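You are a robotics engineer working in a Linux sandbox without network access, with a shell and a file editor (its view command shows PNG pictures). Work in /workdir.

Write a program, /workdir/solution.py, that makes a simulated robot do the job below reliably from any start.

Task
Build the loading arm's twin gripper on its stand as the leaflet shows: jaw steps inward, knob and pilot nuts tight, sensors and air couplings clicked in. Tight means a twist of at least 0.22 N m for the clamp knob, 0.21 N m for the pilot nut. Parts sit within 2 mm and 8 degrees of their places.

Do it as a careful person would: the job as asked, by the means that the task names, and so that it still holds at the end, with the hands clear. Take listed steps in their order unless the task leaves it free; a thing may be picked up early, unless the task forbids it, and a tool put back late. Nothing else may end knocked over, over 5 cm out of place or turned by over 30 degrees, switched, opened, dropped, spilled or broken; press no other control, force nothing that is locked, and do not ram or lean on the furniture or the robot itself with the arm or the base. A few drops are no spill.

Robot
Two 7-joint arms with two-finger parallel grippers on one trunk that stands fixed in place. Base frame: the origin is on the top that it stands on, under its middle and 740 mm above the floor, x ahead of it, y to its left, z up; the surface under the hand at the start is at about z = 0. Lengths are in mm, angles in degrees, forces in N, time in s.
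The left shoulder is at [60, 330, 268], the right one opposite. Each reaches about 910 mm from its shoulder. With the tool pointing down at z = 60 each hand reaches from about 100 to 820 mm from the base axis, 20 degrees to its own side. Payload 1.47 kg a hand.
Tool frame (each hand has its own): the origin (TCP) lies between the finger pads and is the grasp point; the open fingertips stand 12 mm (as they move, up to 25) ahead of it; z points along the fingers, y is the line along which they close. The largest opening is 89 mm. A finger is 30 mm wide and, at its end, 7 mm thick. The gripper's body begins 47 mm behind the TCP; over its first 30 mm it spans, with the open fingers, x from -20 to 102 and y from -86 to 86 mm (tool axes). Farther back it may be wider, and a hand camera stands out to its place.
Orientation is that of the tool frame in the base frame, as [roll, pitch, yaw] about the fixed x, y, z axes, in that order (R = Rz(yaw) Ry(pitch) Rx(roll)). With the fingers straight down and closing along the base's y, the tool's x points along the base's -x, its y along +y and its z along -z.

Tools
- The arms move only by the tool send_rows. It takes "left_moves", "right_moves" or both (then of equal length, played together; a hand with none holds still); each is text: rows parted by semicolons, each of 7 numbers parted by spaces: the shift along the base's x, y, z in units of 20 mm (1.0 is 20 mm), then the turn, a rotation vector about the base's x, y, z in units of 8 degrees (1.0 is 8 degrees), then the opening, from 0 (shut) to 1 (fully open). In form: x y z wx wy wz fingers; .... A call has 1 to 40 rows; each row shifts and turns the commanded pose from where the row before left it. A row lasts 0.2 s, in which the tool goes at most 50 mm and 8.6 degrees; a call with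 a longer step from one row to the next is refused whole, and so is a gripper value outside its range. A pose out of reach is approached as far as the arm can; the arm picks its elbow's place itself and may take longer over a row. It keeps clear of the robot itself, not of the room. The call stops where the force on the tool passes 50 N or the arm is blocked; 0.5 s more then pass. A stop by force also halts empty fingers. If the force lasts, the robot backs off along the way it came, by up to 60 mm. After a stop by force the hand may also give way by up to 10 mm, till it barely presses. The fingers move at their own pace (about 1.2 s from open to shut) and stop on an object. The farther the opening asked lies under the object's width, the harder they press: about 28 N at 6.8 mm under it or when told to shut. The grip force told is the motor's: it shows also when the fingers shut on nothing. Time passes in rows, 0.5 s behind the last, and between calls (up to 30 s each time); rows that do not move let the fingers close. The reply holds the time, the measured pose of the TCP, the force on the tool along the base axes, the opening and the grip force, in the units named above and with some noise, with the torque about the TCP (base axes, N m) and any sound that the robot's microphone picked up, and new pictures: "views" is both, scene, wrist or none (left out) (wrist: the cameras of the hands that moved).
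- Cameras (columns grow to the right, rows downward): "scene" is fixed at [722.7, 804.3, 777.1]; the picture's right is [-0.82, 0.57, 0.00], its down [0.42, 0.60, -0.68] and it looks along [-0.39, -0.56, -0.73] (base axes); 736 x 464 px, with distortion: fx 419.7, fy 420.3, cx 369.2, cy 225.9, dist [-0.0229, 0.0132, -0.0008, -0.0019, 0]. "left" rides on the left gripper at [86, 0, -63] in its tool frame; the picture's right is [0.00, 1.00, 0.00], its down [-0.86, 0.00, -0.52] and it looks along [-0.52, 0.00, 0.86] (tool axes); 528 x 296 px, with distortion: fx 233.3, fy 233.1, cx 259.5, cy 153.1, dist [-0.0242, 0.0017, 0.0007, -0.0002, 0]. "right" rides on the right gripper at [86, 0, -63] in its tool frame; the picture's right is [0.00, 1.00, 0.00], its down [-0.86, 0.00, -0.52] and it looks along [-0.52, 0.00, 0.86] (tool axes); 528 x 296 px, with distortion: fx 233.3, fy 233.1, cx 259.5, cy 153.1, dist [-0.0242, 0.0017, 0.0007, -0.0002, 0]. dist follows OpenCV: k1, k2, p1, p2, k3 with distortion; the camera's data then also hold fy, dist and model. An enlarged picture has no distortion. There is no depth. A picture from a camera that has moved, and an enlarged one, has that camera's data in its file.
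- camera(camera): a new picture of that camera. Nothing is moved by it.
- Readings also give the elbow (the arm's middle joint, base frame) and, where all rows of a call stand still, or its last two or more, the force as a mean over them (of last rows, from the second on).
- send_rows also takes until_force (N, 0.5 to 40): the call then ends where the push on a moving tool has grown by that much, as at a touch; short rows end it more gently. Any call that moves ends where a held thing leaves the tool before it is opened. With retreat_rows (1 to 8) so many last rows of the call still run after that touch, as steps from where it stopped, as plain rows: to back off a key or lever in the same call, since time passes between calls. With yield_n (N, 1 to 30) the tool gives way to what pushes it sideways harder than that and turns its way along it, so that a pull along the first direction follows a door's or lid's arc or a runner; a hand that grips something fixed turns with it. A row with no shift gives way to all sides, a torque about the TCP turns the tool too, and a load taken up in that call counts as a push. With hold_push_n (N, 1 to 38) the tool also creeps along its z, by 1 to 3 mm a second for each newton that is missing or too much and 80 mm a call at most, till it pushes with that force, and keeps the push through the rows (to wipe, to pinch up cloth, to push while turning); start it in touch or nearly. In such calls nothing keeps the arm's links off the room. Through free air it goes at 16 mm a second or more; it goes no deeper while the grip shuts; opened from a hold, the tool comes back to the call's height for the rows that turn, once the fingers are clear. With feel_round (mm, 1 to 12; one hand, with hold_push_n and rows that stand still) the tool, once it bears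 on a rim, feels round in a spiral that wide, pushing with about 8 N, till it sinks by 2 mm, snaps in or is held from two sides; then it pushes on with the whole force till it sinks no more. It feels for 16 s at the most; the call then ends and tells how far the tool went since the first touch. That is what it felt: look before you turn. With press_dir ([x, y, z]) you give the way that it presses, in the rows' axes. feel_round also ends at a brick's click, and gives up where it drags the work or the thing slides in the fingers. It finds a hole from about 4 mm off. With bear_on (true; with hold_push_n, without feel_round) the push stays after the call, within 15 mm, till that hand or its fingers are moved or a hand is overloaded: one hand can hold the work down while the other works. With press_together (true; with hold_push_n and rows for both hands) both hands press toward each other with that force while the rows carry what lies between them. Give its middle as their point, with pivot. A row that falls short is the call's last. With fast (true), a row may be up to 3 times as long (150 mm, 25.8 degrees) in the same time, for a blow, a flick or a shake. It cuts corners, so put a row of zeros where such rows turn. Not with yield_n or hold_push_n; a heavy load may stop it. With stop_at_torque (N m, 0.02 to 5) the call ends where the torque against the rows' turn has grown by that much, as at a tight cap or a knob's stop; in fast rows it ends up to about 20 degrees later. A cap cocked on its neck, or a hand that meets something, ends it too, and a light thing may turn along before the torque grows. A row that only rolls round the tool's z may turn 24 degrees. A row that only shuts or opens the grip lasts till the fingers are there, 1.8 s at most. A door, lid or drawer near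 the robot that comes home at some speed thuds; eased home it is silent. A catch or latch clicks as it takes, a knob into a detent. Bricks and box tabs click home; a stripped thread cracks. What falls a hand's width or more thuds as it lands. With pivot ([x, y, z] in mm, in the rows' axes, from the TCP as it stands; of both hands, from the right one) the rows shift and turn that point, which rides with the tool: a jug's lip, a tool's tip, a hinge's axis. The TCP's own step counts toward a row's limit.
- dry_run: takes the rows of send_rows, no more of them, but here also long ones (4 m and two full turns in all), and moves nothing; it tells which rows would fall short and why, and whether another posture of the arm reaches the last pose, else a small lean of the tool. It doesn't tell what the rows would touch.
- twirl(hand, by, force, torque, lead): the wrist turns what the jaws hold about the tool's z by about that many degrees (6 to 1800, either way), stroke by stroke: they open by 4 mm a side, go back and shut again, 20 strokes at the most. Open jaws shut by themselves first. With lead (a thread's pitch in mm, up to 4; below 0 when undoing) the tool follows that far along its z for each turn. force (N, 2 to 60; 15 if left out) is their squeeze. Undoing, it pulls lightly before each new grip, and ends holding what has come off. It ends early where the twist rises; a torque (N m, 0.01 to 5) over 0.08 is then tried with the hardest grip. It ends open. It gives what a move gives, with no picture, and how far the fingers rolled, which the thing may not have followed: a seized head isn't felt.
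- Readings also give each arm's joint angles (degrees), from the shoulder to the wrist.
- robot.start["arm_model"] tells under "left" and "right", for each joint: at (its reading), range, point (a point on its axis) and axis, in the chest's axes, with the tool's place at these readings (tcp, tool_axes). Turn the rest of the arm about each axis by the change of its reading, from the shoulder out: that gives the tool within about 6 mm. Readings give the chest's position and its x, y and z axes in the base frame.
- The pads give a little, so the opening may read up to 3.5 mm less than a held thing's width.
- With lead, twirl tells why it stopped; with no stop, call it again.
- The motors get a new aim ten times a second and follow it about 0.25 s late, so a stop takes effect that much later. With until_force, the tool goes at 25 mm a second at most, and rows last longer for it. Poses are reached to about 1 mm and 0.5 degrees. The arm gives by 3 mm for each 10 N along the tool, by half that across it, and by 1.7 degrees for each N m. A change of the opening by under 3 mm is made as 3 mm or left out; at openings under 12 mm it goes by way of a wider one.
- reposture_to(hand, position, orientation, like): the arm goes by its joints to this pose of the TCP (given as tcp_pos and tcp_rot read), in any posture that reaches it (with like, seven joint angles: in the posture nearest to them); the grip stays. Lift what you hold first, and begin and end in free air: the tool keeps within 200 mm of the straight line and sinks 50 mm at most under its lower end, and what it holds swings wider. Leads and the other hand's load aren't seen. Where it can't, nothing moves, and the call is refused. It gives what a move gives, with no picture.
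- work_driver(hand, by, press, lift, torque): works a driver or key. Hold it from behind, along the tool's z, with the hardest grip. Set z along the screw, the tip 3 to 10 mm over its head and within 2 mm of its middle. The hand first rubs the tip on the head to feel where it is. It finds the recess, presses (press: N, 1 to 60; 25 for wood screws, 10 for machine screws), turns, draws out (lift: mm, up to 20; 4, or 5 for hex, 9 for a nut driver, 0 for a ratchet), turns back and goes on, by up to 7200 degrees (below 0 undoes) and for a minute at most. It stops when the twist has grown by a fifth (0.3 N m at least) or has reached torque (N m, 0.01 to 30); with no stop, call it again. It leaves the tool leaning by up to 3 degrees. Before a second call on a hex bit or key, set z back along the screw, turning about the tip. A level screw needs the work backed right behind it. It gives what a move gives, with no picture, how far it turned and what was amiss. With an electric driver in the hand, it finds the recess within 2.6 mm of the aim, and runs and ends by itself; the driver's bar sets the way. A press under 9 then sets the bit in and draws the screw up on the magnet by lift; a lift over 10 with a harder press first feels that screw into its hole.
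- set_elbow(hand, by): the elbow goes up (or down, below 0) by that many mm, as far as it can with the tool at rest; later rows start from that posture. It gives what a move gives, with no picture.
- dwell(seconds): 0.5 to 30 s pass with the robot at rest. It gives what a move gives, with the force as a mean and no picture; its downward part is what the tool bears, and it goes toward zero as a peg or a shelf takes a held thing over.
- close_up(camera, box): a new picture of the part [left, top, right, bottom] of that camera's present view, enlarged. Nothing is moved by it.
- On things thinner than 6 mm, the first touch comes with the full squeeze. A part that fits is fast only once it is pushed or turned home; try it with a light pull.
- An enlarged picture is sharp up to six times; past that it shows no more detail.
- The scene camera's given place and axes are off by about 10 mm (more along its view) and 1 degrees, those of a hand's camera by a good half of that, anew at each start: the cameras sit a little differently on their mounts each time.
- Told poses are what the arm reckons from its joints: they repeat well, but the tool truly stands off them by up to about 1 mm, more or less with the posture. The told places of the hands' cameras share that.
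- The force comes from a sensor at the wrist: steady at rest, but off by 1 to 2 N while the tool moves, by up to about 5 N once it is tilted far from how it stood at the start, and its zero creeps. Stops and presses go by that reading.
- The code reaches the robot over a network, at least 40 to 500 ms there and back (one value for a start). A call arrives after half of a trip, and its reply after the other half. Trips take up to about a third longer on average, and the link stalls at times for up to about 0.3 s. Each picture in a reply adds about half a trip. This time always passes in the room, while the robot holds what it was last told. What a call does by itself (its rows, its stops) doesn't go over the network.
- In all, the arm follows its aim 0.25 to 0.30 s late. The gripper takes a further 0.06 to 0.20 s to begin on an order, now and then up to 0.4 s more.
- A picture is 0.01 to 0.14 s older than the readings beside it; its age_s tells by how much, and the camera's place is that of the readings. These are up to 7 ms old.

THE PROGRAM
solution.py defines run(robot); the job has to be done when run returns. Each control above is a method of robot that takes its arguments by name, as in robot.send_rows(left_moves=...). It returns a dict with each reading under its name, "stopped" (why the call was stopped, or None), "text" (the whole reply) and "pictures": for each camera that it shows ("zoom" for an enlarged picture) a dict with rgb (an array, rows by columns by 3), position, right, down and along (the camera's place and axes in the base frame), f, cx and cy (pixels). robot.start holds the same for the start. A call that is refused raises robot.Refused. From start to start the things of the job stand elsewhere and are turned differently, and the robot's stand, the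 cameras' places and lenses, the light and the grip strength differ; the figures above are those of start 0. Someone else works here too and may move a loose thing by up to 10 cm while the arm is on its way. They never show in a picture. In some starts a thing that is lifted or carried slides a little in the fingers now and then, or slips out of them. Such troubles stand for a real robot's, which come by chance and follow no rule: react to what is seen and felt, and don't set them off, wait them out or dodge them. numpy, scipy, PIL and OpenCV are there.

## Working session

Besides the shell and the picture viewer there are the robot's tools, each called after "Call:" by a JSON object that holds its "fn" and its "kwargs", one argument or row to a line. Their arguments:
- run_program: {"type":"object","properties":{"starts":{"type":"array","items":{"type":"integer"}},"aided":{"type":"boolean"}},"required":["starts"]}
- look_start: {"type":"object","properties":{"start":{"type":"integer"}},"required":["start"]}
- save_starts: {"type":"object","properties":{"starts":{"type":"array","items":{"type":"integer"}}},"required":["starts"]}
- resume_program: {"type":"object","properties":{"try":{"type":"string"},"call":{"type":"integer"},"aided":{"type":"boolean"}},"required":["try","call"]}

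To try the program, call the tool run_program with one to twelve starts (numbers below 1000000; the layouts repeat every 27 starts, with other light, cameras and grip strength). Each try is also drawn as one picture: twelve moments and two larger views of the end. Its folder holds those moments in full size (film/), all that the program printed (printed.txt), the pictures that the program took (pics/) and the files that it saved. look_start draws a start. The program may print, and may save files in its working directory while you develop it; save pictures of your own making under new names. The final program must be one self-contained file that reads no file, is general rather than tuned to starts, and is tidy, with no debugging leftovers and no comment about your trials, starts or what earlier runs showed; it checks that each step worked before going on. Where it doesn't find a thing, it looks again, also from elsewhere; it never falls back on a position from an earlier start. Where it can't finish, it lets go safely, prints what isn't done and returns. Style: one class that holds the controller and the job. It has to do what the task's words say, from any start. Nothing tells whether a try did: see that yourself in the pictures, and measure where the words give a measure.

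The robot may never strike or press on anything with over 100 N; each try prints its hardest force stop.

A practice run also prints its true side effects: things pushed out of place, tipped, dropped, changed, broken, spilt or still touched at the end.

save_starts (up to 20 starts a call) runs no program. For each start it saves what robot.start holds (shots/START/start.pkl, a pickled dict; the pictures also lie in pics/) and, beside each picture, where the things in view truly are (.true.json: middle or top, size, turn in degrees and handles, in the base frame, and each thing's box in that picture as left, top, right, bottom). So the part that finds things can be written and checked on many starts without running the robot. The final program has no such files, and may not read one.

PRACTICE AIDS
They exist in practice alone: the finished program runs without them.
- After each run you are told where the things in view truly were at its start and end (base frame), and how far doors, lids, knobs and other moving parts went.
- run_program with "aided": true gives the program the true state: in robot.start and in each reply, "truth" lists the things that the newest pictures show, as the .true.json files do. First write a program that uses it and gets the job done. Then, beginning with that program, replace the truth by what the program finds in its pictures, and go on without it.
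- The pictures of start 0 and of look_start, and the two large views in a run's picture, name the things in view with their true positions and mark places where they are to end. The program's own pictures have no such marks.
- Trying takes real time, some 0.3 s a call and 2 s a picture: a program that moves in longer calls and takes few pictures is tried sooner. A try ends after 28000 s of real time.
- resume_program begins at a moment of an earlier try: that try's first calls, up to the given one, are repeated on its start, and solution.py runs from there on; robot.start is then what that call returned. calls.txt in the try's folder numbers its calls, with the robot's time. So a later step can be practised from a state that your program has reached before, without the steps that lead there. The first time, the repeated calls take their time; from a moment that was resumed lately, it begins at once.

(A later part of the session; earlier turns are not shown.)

```bash
cd /workdir && ls && wc -l src/*.py
```

```text
build.py
cal0.npy
dev
kin0.py
lay.py
lib.py
meas1.py
meas2.py
meas3.py
mk.sh
mont.py
ortho.py
pics
py
runs
shots
solution.py
src
src_012
src_015
start0
t.py
t2.py
v
   233 src/a_geometry.py
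   157 src/b_models.py
   202 src/c_arm.py
   120 src/d_vision.py
   425 src/e_detect.py
   197 src/f_plan.py
   935 src/m_controller.py
  2269 total
```

```bash
cd /workdir && cat dev/hook.py && cat mk.sh && cat build.py
```

```text
import pickle, time, os, traceback
RESUME=None
STOP=99
SUB=None
TRUE_PRINT=print
class Dev(GripperBuilder):
    n=0;k=0
    def log(s,*a):
        with open('log.txt','a') as f: TRUE_PRINT('%d %.0f'%(s.n,s.readings['t']),*a,file=f)
    def call(s,control,**a):
        r=GripperBuilder.call(s,control,**a);s.n+=1;h=s.hand
        if control=='close_up': s.pic=r['pictures']['zoom'];return r
        if control=='camera': return r
        if control=='dry_run':
            if 'short' in r['text']: s.log(' . dry',r['text'][:170])
            return r
        extra=[l for l in r['text'].split('\n') if not l.startswith(('left_','right_','t:','chest')) and 'joints allow' not in l]
        extra=[l.replace('the force on the tool changed by as much as was asked; the commanded pose now lies on the row\'s line, as far along as the tool got','force').replace('hand out of reach, approached as far as the arm can','OOR') for l in extra]
        o={k:v for k,v in a.items() if k not in('views','left_moves','right_moves','hand','press_dir','position','orientation','like')}
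        mv=a.get(h+'_moves','')
        s.log(' .',control[:5],mv.count(';')+1,o or '',np.round(r[h+'_tcp_pos'],1),'F',r[h+'_contact_force'],'w',r[h+'_width'],'J3 %d J7 %d'%tuple(r[h+'_joint angles'][i] for i in(2,6)),[e for e in extra if not e.startswith('stops so far')] or '')
        return r
    def look(s,*a,**k):
        v=GripperBuilder.look(s,*a,**k);v['n']=s.n;s.last=v
        p=s.pic;pickle.dump(dict(pic=dict(rgb=None,png=cv2.imencode('.png',p['rgb'])[1],f=p['f'],cx=p['cx'],cy=p['cy']),tool=v['tool'],opening=v['opening'],hand=s.hand,mount=s.mounts.get(s.hand,CAMERA_MOUNT),stand=s.stand,leaflet=s.leaflet,built=len(s.built),held=s.held,things=[dict(t) for t in s.things]),open('w%04d.pkl'%s.n,'wb'))
        return v
    def rel(s,t): return '%s%s y%d t%d e%.2f c%.2f'%(t['kind'],place(inverse(s.stand),t['pose'][:3,3]).round().astype(int),heading((inverse(s.stand)@t['pose'])[:,0]),tilt(t['pose']),t.get('edges',0),t.get('colour',0))
    def calibrate(s):
        GripperBuilder.calibrate(s);s.log('CAL',s.hand,(inverse(CAMERA_MOUNT)@s.mounts[s.hand])[:3,3].round(1),s.stand[:3,3].round(1),heading(s.stand[:,0]).round(2))
    def search(s,p,*a):
        GripperBuilder.search(s,p,*a);s.log('SEARCH',s.hand,len(p),{k:len(s.known(k)) for k in MODELS if s.known(k)})
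        if len(p)>300: s.log('   ','; '.join(s.rel(t) for t in s.things))
    def inspect(s,t):
        r=GripperBuilder.inspect(s,t);s.log('INSPECT',s.rel(t),'->',s.rel(r) if r else None);return r
    def grasp(s,p):
        s.log('GRASP',p['hand'],p['thing']['kind'],'move' if p['goal'] is not None else 'direct','cost %d lean %d open %d'%(p['cost'],180-tilt(p['take']['tool']),p['take']['opening']),p['take']['tool'][:3,3].round(1))
        GripperBuilder.grasp(s,p)
    def travel(s,g,*a,**k):
        r=GripperBuilder.travel(s,g,*a,**k)
        if not r: s.log('NOWAY',g[0][:3,3].round())
        return r
    def see_held(s,v):
        p=s.held['pose'];r=GripperBuilder.see_held(s,v);q=s.held['pose'];pv=frame(z=fingertip(s.width())-6);d=inverse(pv)@q@inverse(p)@pv
        sh=fit_pose([v],MODELS[s.held['kind']],v['tool']@q,[0]*6,[.7])[1]
        s.log('HELD','SLID %s'%r if r.any() else '',d[:3,3].round(1),turn_vector(d[:3,:3]).round(1),'%.2f'%sh);return r
    def find_leaflet(s):
        GripperBuilder.find_leaflet(s);r=inverse(s.bench)@s.leaflet;s.log('LEAFLET',r[:2,3].round(),round(heading(r[:,0]),1))
    def see_stand(s,*a):
        r=GripperBuilder.see_stand(s,*a);s.log('STAND',(r[:3,3]-s.stand[:3,3]).round(2),round(gap(r,s.stand)[1],2));return r
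    def line_up(s,*a):
        r=GripperBuilder.line_up(s,*a);s.log('SEAT',r['tool'][:3,3].round(1),'lean %d'%(180-tilt(r['tool'])));return r
    def seen_height(s,*a):
        r=GripperBuilder.seen_height(s,*a);s.log('CHECK',a[0],r);return r
    def fit(s,kind,seat):
        s.log('STEP',len(s.built),kind,'real %d cpu %d'%(time.time()-T0,time.process_time()))
        pickle.dump({k:v for k,v in s.__dict__.items() if k not in('robot','readings','pic','last')},open('state%d.pk'%s.n,'wb'))
        if len(s.built)>=STOP: s.bench=None;raise KeyError
        GripperBuilder.fit(s,kind,seat)
    def prepare(s):
        if RESUME: s.__dict__.update(pickle.load(open(RESUME,'rb')));s.aim={h:s.aim[h] if gap(s.aim[h],s.tool(h))[0]<3 else s.tool(h) for h in HANDS}
        else: GripperBuilder.prepare(s)
        if SUB: STEPS[:]=[STEPS[i] for i in SUB[s.main]]
def print(*a):
    B.log('PRINT',*a);TRUE_PRINT(B.n,*a)
def run(robot):
    global B,T0
    T0=time.time();np.set_printoptions(precision=2,suppress=True,linewidth=250,legacy='1.25')
    if 'pictures' not in robot.start: robot.start['pictures']={}
    B=Dev(robot)
    try: B.run()
    except KeyError:
        if len(B.built)<STOP: TRUE_PRINT(traceback.format_exc()[-900:])
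    except Exception: TRUE_PRINT(traceback.format_exc()[-900:])
    import resource;TRUE_PRINT('built',len(B.built),'t',B.readings['t'],'real',round(time.time()-T0),'MB',resource.getrusage(resource.RUSAGE_SELF).ru_maxrss//1024)
#!/bin/bash
# mk.sh [STOP] [RESUME]
cd /workdir; sed -e "s#^STOP=99#STOP=${1:-99}#" -e "s#^RESUME=None#RESUME=${2:+'$2' or }None#" dev/hook.py > /tmp/hook.py; ./py build.py /tmp/hook.py; cp solution.py /tmp/sol.py; ./py build.py; cp /tmp/sol.py solution.py
import sys,glob
src=''.join(open(f).read() for f in sorted(glob.glob('/workdir/src/*.py')))
for f in sys.argv[1:]: src+='\n\n'+open(f).read()
open('/workdir/solution.py','w').write(src)
open('/workdir/lib.py','w').write(src)
compile(src,'solution.py','exec')
```

```bash
cd /workdir && sed -n 1,480p src/m_controller.py
```

```text
# ---------------------------------------------------------------- the controller and the job

BIG_THINGS = {'bar': 'blue', 'rack': 'white', 'rest': 'wood'}
TWIST = 0.3                 # N m, with a margin over what counts as tight
THREAD_TOP = 11.8           # how far over its seat a nut or knob is let go, just clear of its thread
LEAD = 1.5                  # mm a turn
FEWEST_TURNS = 3.5          # a thread that is tight sooner is crossed
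CLEAR_FIT = 0.55            # the share of a model's edges that leaves no doubt about a part
ARM_GIVE = 0.15             # mm for each newton across the tool


class Setback(Exception):
    """A step did not go as planned."""


class GripperBuilder:
    """Drives the two arms and builds the twin gripper."""

    def __init__(self, robot):
        self.robot = robot
        self.readings = dict(robot.start)
        self.start_pictures = robot.start['pictures']
        self.aim = {hand: self.tool(hand) for hand in HANDS}    # the commanded poses
        self.arrivals = dict.fromkeys(HANDS, 1)                 # how many readings each aim rests on
        self.opening = dict.fromkeys(HANDS, FULL_OPENING)
        self.mounts = {}                                        # the cameras' measured places on the tools
        self.bench = self.stand = self.leaflet = None
        self.main, self.side = HANDS                            # the assembling and the helping hand
        self.hand = self.main                                   # the hand that is at work
        self.things = []                                        # what lies on the bench
        self.built = []                                         # the steps that are done
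        self.held = None
        self.slipped_at = None                                  # where a part has just left the fingers
        self.lost = []                                          # places round which something has to be sought
        self.searches = []                                      # the searches of the bench that a step has left
        self.shunned = []                                       # hands and tool poses that have failed
        self.random = np.random.default_rng(0)

    # ------------------------------------------------------------ moving

    def call(self, control, **arguments):
        try:
            reply = getattr(self.robot, control)(**arguments)
        except self.robot.Refused as refusal:
            raise Setback(f'{control} was refused: {refusal}') from refusal
        self.readings.update(reply)
        return reply

    def tool(self, hand=None):
        hand = hand or self.hand
        return frame(*self.readings[f'{hand}_tcp_pos'], *self.readings[f'{hand}_tcp_rot'])

    def width(self):
        return self.readings[f'{self.hand}_width']

    def force(self):
        return np.array(self.readings[f'{self.hand}_contact_force'])

    def joints(self):
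        return self.readings[f'{self.hand}_joint angles']

    def reset_aim(self):
        self.aim[self.hand], self.arrivals[self.hand] = self.tool(), 0

    def follow(self, poses, opening=None, **options):
        """Takes the tool through poses that lie a row apart; tells whether it got to the last."""
        hand = self.hand
        if opening is not None:
            self.opening[hand] = opening
        for first in range(0, len(poses), 40):
            batch = poses[first:first + 40]
            moves = {f'{hand}_moves': rows(self.aim[hand], batch, self.opening[hand])}
            stopped = self.call('send_rows', views='none', **moves, **options)['stopped']
            shift, angle = gap(self.tool(), batch[-1])
            arrived = not stopped and shift < 5 and angle < 3
            if arrived and not options:
                self.arrivals[hand] += 1
                self.aim[hand] = blend(batch[-1], self.tool(), 1 / min(self.arrivals[hand], 4))
            elif arrived and 'hold_push_n' not in options:
                self.aim[hand] = batch[-1]
            else:
                self.reset_aim()
            self.check_hold()
            if not arrived:
                return False
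        return True

    def go(self, goal, stride=40.0, **options):
        return self.follow(line(self.aim[self.hand], goal, stride), **options)

    def rise(self, height):
        """Lifts the tool straight up, gently at first."""
        start = self.aim[self.hand]
        return self.follow([raised(start, min(height, h)) for h in (4, 12, *np.arange(28, height + 16, 16))])

    def set_fingers(self, opening):
        self.follow([self.aim[self.hand]], opening)

    def check_hold(self):
        if self.held and self.width() < max(self.held['width'] - 5, self.held['width'] / 2):
            self.lose(self.held['kind'], 'slipped out of the fingers')

    def lose(self, kind, how):
        self.held, self.slipped_at = None, self.tool()[:3, 3]
        self.lost.append(self.slipped_at)
        raise Setback(f'the {kind} {how}')

    def assembly(self):
        """The solids of the stand and of what is built on it, in the stand's frame."""
        return MODELS['stand'] + [dict(solid, pose=seat @ solid['pose'])
                                  for kind, seat in self.built for solid in MODELS[kind]]

    def fixtures(self):
        """Bounding shapes of the robot's trunk, the leaflet, the wall and the stand with all on it."""
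        return np.vstack([bounds(TRUNK + arm_base('left') + arm_base('right'), frame()), bounds(WALL, self.bench),
                          bounds(EASEL, self.leaflet), bounds(self.assembly() + BOLTS, self.stand)])

    def obstacles(self, hand, but=None):
        """Bounding shapes of all that a hand and its arm must keep clear of."""
        idle = other(hand)
        tool, elbow = self.tool(idle), np.array(self.readings[f'{idle}_elbow'])
        if idle == self.hand and self.mounts:
            tool = self.resting_poses(idle)[0]
            elbow = posture(idle, tool)[1]
        balls = np.array([(0, 0, -40, 90), (80, 0, -80, 45), (0, 0, -140, 70), (0, 0, -230, 65)], float)
        balls[:, :3] = place(tool, balls[:, :3])
        found = posture(idle, tool)
        balls = np.vstack([balls, arm_balls(idle, elbow, found[2] if found else balls[-1, :3])])
        arm = [post(r, z - r, z + r, 'white', x, y) for x, y, z, r in balls]
        arm.append(post(116, 205, 345, 'white', *SHOULDERS[idle][:2]))
        return np.vstack([bounds(TRUNK + arm, frame()), KEEP_OUT[idle], bounds(WALL, self.bench),
                          bounds(EASEL, self.leaflet), bounds(self.assembly(), self.stand)]
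                         + [thing['boxes'] for thing in self.things if thing is not but])

    def load_balls(self, points, opening):
        """The hand and points of the held part, as balls in the tool's frame."""
        load = place(self.held['pose'], points) if self.held else np.zeros((0, 3))
        return np.vstack([hand_balls(round(opening)), np.c_[load, np.zeros(len(load))]])

    def meets_itself(self, poses, opening):
        """Whether the robot would stop on a way to keep clear of its own body."""
        moves = rows(self.aim[self.hand], poses[::-(len(poses) // 40 + 1)][::-1], min(opening, FULL_OPENING))
        return 'would meet' in self.call('dry_run', **{f'{self.hand}_moves': moves})['text']

    def travel(self, goals, opening=None, onward=()):
        """Takes the hand by a free way to the first goal that it can get to and go on from; tells whether it did."""
        hand, start = self.hand, self.aim[self.hand]
        bar_known = self.built or self.known('bar') or self.held
        unseen = bounds([block(-2000, 2000, -2000, 2000, -50, 47 if bar_known else 110, 'white')], frame())
        boxes = np.vstack([self.obstacles(hand), unseen])

        def fingers_can_move(pose):
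            return (opening is None or abs(opening - self.width()) < 3
                    or clearance(hand, pose, swept_balls(self.width(), opening), boxes) > 3)

        early = fingers_can_move(start)
        on_the_way = opening if opening and early else self.width()
        balls = self.load_balls(self.held and part_points(self.held['kind']), on_the_way)
        for goal in (goal for goal in goals if early or fingers_can_move(goal)):
            ways = itertools.islice(routes(hand, self.aim[hand], self.joints()[6], goal, balls, boxes), 0, 12, 4)
            poses = next((way for way in ways if not self.meets_itself([*way, *onward], on_the_way)), None)
            if poses:
                if early and not all(map(fingers_can_move, poses[:9])):
                    self.set_fingers(opening)
                if self.take_way(poses, opening if early else None):
                    if not early:
                        self.set_fingers(opening)
                    return True
        return False

    def take_way(self, poses, opening):
        """Follows a long way, at half the pace with a load, and keeps the elbow up where the arm's model has it."""
        for piece in np.array_split(poses, len(poses) // 18 + 1):
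            if self.held:
                piece = [pose for a, b in zip([self.aim[self.hand], *piece], piece) for pose in (blend(a, b, 0.5), b)]
            self.arrivals[self.hand] = 0
            arrived = self.follow(list(piece), opening)
            if abs(self.joints()[2]) > 25:
                self.call('set_elbow', hand=self.hand, by=250)
                self.reset_aim()
            if not arrived:
                return False
        return True

    def unwind(self, height, lean):
        """Turns the hand's camera away from its own arm, which leaves the wrist free both ways."""
        bearing, radius = arm_terms(self.hand, self.tool(), 0)[:2]
        goal = arm_pose(self.hand, [bearing, np.clip(radius, 260 + 3 * lean, 450), height, 0, -lean, 0])
        angles = Rotation.from_matrix(goal[:3, :3]).as_euler('xyz', degrees=True)
        self.call('reposture_to', hand=self.hand, position=goal[:3, 3].tolist(), orientation=angles.tolist(),
                  like=posture(self.hand, goal)[0].tolist())
        self.reset_aim()

    def resting_poses(self, hand):
        """Poses that fold an arm up high; first those away from the other arm, the stand and the wall."""
        def merit(pose):
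            wall = min(420 - place(inverse(self.bench), pose[:3, 3])[1], 130)
            return 10 * wall + gap(pose, self.bench)[0] + np.linalg.norm(pose[:3, 3] - SHOULDERS[other(hand)])

        return sorted((arm_pose(hand, [bearing, 380, 740, 0, -70, 0]) for bearing in range(-90, 91, 15)),
                      key=merit, reverse=True)

    def park(self):
        if not self.travel(self.resting_poses(self.hand)):
            raise Setback(f'the {self.hand} arm finds no way to rest')

    def use(self, hand):
        """Gets the other arm out of the way and a hand ready to work."""
        if hand != self.hand:
            self.park()
            self.hand = hand
        if hand not in self.mounts:
            self.calibrate()

    # ------------------------------------------------------------ looking

    def look(self, point=None, zoom=1.0, middle=None):
        """An enlarged picture from the hand's camera, about a point or a pixel."""
        wide, mount = self.start_pictures[self.hand], self.mounts.get(self.hand, CAMERA_MOUNT)
        size = np.array(wide['rgb'].shape[1::-1], float)
        if point is not None:
            local = place(inverse(self.tool() @ mount), point)
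            middle = [wide['cx'], wide['cy']] + wide['f'] * local[:2] / max(local[2], 1)
        corner = np.clip((size / 2 if middle is None else middle) - size / zoom / 2, 0, size - size / zoom)
        box = np.r_[corner, corner + size / zoom].tolist()
        picture = self.call('close_up', camera=self.hand, box=box)['pictures']['zoom']
        tool, opening = self.tool(), self.width()
        fingers = bounds(finger_solids(opening) + knuckle_solids(opening), tool)
        return dict(view_of(picture, tool @ mount, fingers), tool=tool, opening=opening)

    def find_stand(self):
        """Finds the stand roughly, shifting the arms till it shows; the leaflet stands on its far side."""
        pictures = [self.start_pictures[camera] for camera in ('scene', *HANDS)]
        for height, lean, least in ((345, 0, 0.7), (460, 25, 0.7), (520, 40, 0.7), (400, 10, 0.55), (345, 0, 0.3)):
            for self.hand in HANDS:
                self.unwind(height, lean)
            for view in (view_of(picture, camera_pose(picture), NOTHING) for picture in pictures):
                for pose in rough_poses([view], 'stand', 'green', least=least):
                    self.stand = self.bench = pose
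                    self.leaflet = pose @ frame(y=190)
                    self.main, self.side = sorted(HANDS, key=lambda hand: place(inverse(pose), SHOULDERS[hand])[1])
                    self.hand = self.side
                    return
            pictures = [self.call('camera', camera=camera)['pictures'][camera] for camera in ('scene', *HANDS)]
        raise Setback('the stand is not in sight')

    def calibrate(self):
        """Measures the camera's place on the hand, and the stand's, from views of the fingers and the stand."""
        outward = heading(self.stand[:3, 3] - SHOULDERS[self.hand])
        fingers, sights = [], []
        for along, yaw, lean in ((0, 0, 15), (-60, -70, 0), (60, -135, -10), (60, 70, 25), (-60, 135, 5)):
            point = place(self.stand, [along, 0, 20])
            if self.travel([vantage(point, outward + yaw * less, lean + more, distance) for less, more, distance
                            in ((1, 0, 230), (1, -lean, 240), (0.8, -lean, 260), (0.5, 20, 260))], FULL_OPENING):
                fingers.append(self.look(zoom=1.7, middle=(260, 235)))
                sights.append(self.look())
        if not sights:
            raise Setback(f'the {self.hand} hand cannot get over the stand')
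        mount = pose_of(np.median([rough_mount(view)[:3, 3] for view in fingers], axis=0), CAMERA_MOUNT[:3, :3])
        views = [dict(view, pose=view['tool'] @ mount) for view in sights]
        stand = big_thing(views, 'stand', lies_about('stand', self.stand), 45)
        if not stand:
            raise Setback('the stand does not look as expected')
        mount, stand, share = calibrated(mount, fingers, sights, stand['pose'])
        if share < 0.3:
            raise Setback(f'the {self.hand} camera cannot be measured')
        self.mounts[self.hand] = mount
        if self.hand == self.main:
            self.stand = stand
            self.bench = min((stand, stand @ frame(yaw=180)), key=lambda pose: gap(pose, self.bench)[1])

    def find_leaflet(self):
        """Measures where the leaflet stands, which the arms must keep clear of."""
        middle, facing = place(self.bench, [0, 260, 110]), heading(self.bench[:, 1])
        for turned in (150, -150, 180, 120, -120, 90, -90):
            if self.travel([vantage(middle, facing + turned, lean, 400) for lean in (-20, -10, 0)], FULL_OPENING):
                view = self.look()
                rough = leaflet_in(with_evidence(view, middle), self.bench)
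                pose, share = fit_pose([view], LEAFLET, rough, [6, 6, 0, 0, 0, 2], [6, 4, 4, 3, 2, 2])
                if share > 0.36:
                    self.leaflet = pose
                    return
        raise Setback('the leaflet is not in sight')

    def on_bench(self, points):
        along, across, _ = place(inverse(self.bench), points).T
        return (along > -600) & (along < 720) & (across > -330) & (across < 440)

    def bench_points(self, spacing):
        """Points all over the free part of the bench."""
        points = place(self.bench, list(itertools.product(
            np.arange(-560, 681, spacing), np.arange(-300, 401, spacing), [10])))
        return points[(distances(self.fixtures(), points).min(0) > 15) & (points[:, 0] > -60)]

    def known(self, *kinds):
        return [thing for thing in self.things if thing['kind'] in kinds]

    def to_fit(self):
        """The kinds of the parts that are still to be fitted, in their order."""
        return [kind for kind, _ in STEPS[len(self.built):]]

    def short_of_parts(self, kind):
        return sum(thing['sure'] for thing in self.known(kind)) < self.to_fit().count(kind)

    def forget(self, things):
        self.things = [thing for thing in self.things if not any(thing is gone for gone in things)]

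    def blockers(self):
        return np.vstack([self.fixtures()] + [thing['boxes'] for thing in self.known(*BIG_THINGS)])

    def certainties(self):
        """Bounding shapes of all that is known for sure."""
        return np.vstack([self.fixtures()] + [thing['boxes'] for thing in self.things if thing['sure']])

    def take_in_big_things(self, views):
        for kind, colour in BIG_THINGS.items():
            if not self.known(kind) and not (kind == 'bar' and self.built):
                for pose in rough_poses(views, kind, colour, self.blockers()):
                    thing = (big_thing(views, kind, lies_about(kind, pose), 18, self.blockers())
                             or kind == 'bar' and big_thing(views, kind, leans_about(pose), 24, self.blockers()))
                    if thing:
                        self.things.append(thing)
                        break

    def take_in(self, view, shown=0.8):
        """Brings the list of loose parts up to date with a view, where it shows them as well as any before."""
        boxes, eye = self.blockers(), view['pose'][:3, 3]
        stale = [thing for thing in self.known(*COUNTS) if shown_share(view, thing['kind'], thing['pose'], boxes) > shown
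                 and np.linalg.norm(thing['pose'][:3, 3] - eye) < max(250, 1.1 * thing['range'])]
        self.forget(stale)
        fresh = [dict(thing, sure=not self.built and lies_as_usual(thing['kind'], thing['pose']))
                 for thing in parts_in(view, self.to_fit(), boxes, self.known(*COUNTS), self.on_bench)
                 if thing['shown'] > 0.75]
        self.things += fresh
        for old in stale:
            rivals = [thing for thing in fresh if overlaps(old, thing['boxes']) or overlaps(thing, old['boxes'])]
            if old['studied'] or not rivals:
                again = examined([view], old['kind'], slid(view, old['kind'], old['pose'], 5, True)[1], boxes)
                if convincing(again, expected=True) and all(1.35 * again['evidence'] > rival['evidence']
                                                            for rival in rivals):
                    self.forget(rivals)
                    self.things.append(dict(again, sure=old['sure'], studied=old['studied']))
                elif not rivals and old['studied'] and colour_match(view, old['kind'], old['pose']) > 0.2:
                    self.things.append(old)
            for rival in rivals:
                if rival['kind'] == old['kind'] and (old['studied'] or abs(tilt(rival['pose']) - tilt(old['pose'])) < 10):
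                    rival.update(sure=old['sure'] or rival['sure'], studied=old['studied'])
        for kind in COUNTS:
            if not self.short_of_parts(kind):
                self.forget([thing for thing in self.known(kind) if not thing['sure']])

    def probe(self, views, kind):
        """Notes unexplained patches of a missing part's colour, which may show it leaning or lying on something."""
        boxes = self.certainties()
        views = [without(with_evidence(view, boxes=boxes), kind, boxes, self.on_bench) for view in views]
        guesses = [part_round(views, kind, point, boxes) or thing_at(kind, frame(*point - MIDDLES[kind]))
                   for point in itertools.islice(strange_points(views, boxes), 6)]
        for guess in sorted(guesses, key=lambda thing: -thing['edges'])[:3]:
            if all(np.linalg.norm(middle_of(guess) - middle_of(thing)) > 30 for thing in self.known(kind)):
                self.things.append(guess)

    def search(self, points, farthest=560, stops=9):
        """Looks over points of the bench from as few poses as will show them, and takes in what it sees."""
        hand, boxes = self.hand, self.obstacles(self.hand)
        ring = ((260, 280, 0, 0), (260, 280, 25, 0), (400, 280, 18, 0), (520, 260, 18, 0), (620, 260, 30, 0),
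                (700, 280, 45, 0), (300, 260, 10, 90), (300, 260, 10, -90))
        poses = [arm_pose(hand, [bearing + self.random.uniform(-8, 8), radius, height, 0, -lean, roll])
                 for bearing in range(-140, 141, 20) for radius, height, lean, roll in ring]
        poses += [vantage(point, heading(point - SHOULDERS[hand]) + self.random.uniform(-130, 130),
                          self.random.uniform(-5, 20), self.random.uniform(0.6, 0.8) * farthest)
                  for point in self.random.choice(points, 60)]
        poses = [pose for pose in poses if clearance(hand, pose, hand_balls(FULL_OPENING), boxes) > 25]
        covers = np.array([in_sight(pose, points, farthest, boxes) for pose in poses]).reshape(-1, len(points))
        views = []
        while len(views) < 2 * stops and len(poses) and covers.sum(1).max() > len(points) / 120:
            best = np.argmax(covers.sum(1) / [1200 + gap(pose, self.aim[hand])[0] for pose in poses])
            if self.travel([poses[best]], FULL_OPENING):
                covers &= ~covers[best]
                views += [self.look(zoom=1.5, middle=corner) for corner in ((0, 0), (1000, 0))]
            covers[best] = False
        self.take_in_big_things(views)
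        for view in views:
            self.take_in(with_evidence(view, boxes=boxes))
        kind = self.to_fit()[0]
        if kind in COUNTS and sum(thing['sure'] or thing['edges'] > CLEAR_FIT
                                  for thing in self.known(kind)) < self.to_fit().count(kind):
            self.probe(views, kind)

    def search_round(self, point):
        """Searches the bench and the stand round a point."""
        points = np.array([(point[0] + x, point[1] + y, 10)
                           for x, y in itertools.product(range(-150, 151, 25), repeat=2) if np.hypot(x, y) <= 150])
        boxes = self.fixtures()
        for _ in range(10):
            points[distances(boxes, points).min(0) < 5, 2] += 10
        self.search(points[points[:, 2] < 110], 400, 3)

    def views_round(self, point):
        """Close views of a point from up to three sides, by the hand at work if it has room there."""
        for hand in (self.hand, other(self.hand), self.hand):
            boxes = self.obstacles(hand)
            poses = [vantage(point, heading(point - SHOULDERS[hand]) + yaw, lean, distance) for yaw, lean, distance
                     in itertools.product(range(-150, 151, 30), (-15, 0, 20, 45), (175, 230, 310))]
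            poses = [pose for pose in poses if clearance(hand, pose, hand_balls(FULL_OPENING), boxes) > 12]
            if len(poses) > 8:
                break
        self.use(hand)
        sights = np.array([(pose @ CAMERA_MOUNT)[:3, 3] - point for pose in poses]).reshape(-1, 3)
        outline, boxes, views = point + 9 * np.vstack([np.eye(3), -np.eye(2, 3)]), self.certainties(), []
        merit = np.array([-np.linalg.norm(sight) / 4 - 80 * hidden_by(boxes, outline, point + sight).mean()
                          for sight in sights])
        for _ in range(min(len(poses), 7)):
            best = np.argmax(merit - [gap(pose, self.aim[hand])[1] / 20 for pose in poses])
            if len(views) < 3 and self.travel([poses[best]], FULL_OPENING):
                views.append(self.look(point, np.linalg.norm(sights[best]) / 85))
                merit -= 60 * np.exp(-(np.linalg.norm(unit(sights) - unit(sights[best]), axis=1) / 0.5) ** 2)
            merit[best] = -np.inf
        return views

    def study(self, thing):
        """Looks at a doubtful part from several sides, and puts in its place what is found there in any attitude."""
        kind, middle, boxes = thing['kind'], middle_of(thing), self.certainties()
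        views = [without(with_evidence(view, middle, boxes), kind, boxes, self.on_bench)
                 for view in self.views_round(middle)]
        points = [middle] + [point for point in itertools.islice(strange_points(views, boxes), 3)
                             if 8 < np.linalg.norm(point - middle) < 60]
        fits = [fit for fit in (part_round(views, kind, point, boxes) for point in points) if fit]
        self.forget([thing])
        if fits or thing['edges'] > CLEAR_FIT:
            found = max(fits or [thing], key=lambda fit: fit['evidence'])
            self.forget([near for near in self.known(*COUNTS) if overlaps(near, found['boxes'])])
            self.things.append(dict(found, sure=True, studied=True))

    def inspect(self, thing):
        """Looks closely at a thing and its neighbours; returns it as it lies now, or None if that is in doubt."""
        kind, middle = thing['kind'], middle_of(thing)
        view = self.look(middle, 1.0 if kind == 'bar' else 1.9)
        if kind == 'bar':
            self.forget([thing])
            self.things += filter(None, [big_thing([view], kind, [thing['pose']], 25, self.fixtures())])
        else:
            self.take_in(with_evidence(view, middle, self.blockers()), 0.6)
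        thing['sure'] = thing['studied']
        near = [found for found in self.known(kind) if np.linalg.norm(middle_of(found) - middle) < 12]
        if not near:
            self.lost.append(middle)
        return next((found for found in near if found['sure']), None)

    # ------------------------------------------------------------ planning

    def bias(self, hand, eager=True):
        """A cost for a stance close to one that has failed and, if eager, for one far from where the hand is."""
        def cost(tool):
            shift, angle = gap(raised(tool, STANDOFF), self.aim[hand])
            likeness = [gap(tool, failed) for who, failed in self.shunned if who == hand]
            return (eager * (min(shift, 60) / 10 + shift / 100 + min(angle, 30) / 10)
                    + sum(8 + 25 * np.exp(-(turned / 40) ** 2) for away, turned in likeness if away < 40))
        return cost

    def takes(self, hand, thing):
        return stances(hand, thing['kind'], thing['pose'], self.obstacles(hand, thing), STANDOFF, skew=35,
                       bias=self.bias(hand), slants=(0, 0.6, -0.6))

    def seatings(self, kind, seat):
        return stances(self.main, kind, self.stand @ seat, self.obstacles(self.main), ENTRY[kind] + HOVER,
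                       SEAT_LEAN.get(kind, 1), 30 if kind == 'bar' else 8, self.bias(self.main, eager=False))

    def free_spots(self, hand, kind):
        """Clear places on the bench that both this hand and the main hand reach well, the best first."""
        points = self.bench_points(30)
        along, across, _ = place(inverse(self.bench), points).T
        room = distances(np.vstack([self.fixtures(), self.obstacles(hand), KEEP_OUT[hand]]), points).min(0)
        room -= np.abs(CORNERS[kind] - MIDDLES[kind]).max()
        away = {h: np.hypot(*(points - SHOULDERS[h])[:, :2].T) for h in HANDS}
        headroom = distances(self.fixtures(), points + 150 * UP).min(0)
        merit = np.minimum(room, 80) + np.minimum(headroom, 220) / 4 + np.minimum(across + 100, 0) / 4
        merit -= sum(np.maximum(np.abs(away[h] - 430) - 50, 0) for h in {hand, self.main}) / 4
        merit[(room < 20) | (across < -220) | (np.abs(along) > 480)] = -np.inf
        spots = []
        while len(spots) < 5 and merit.max() > -np.inf:
```

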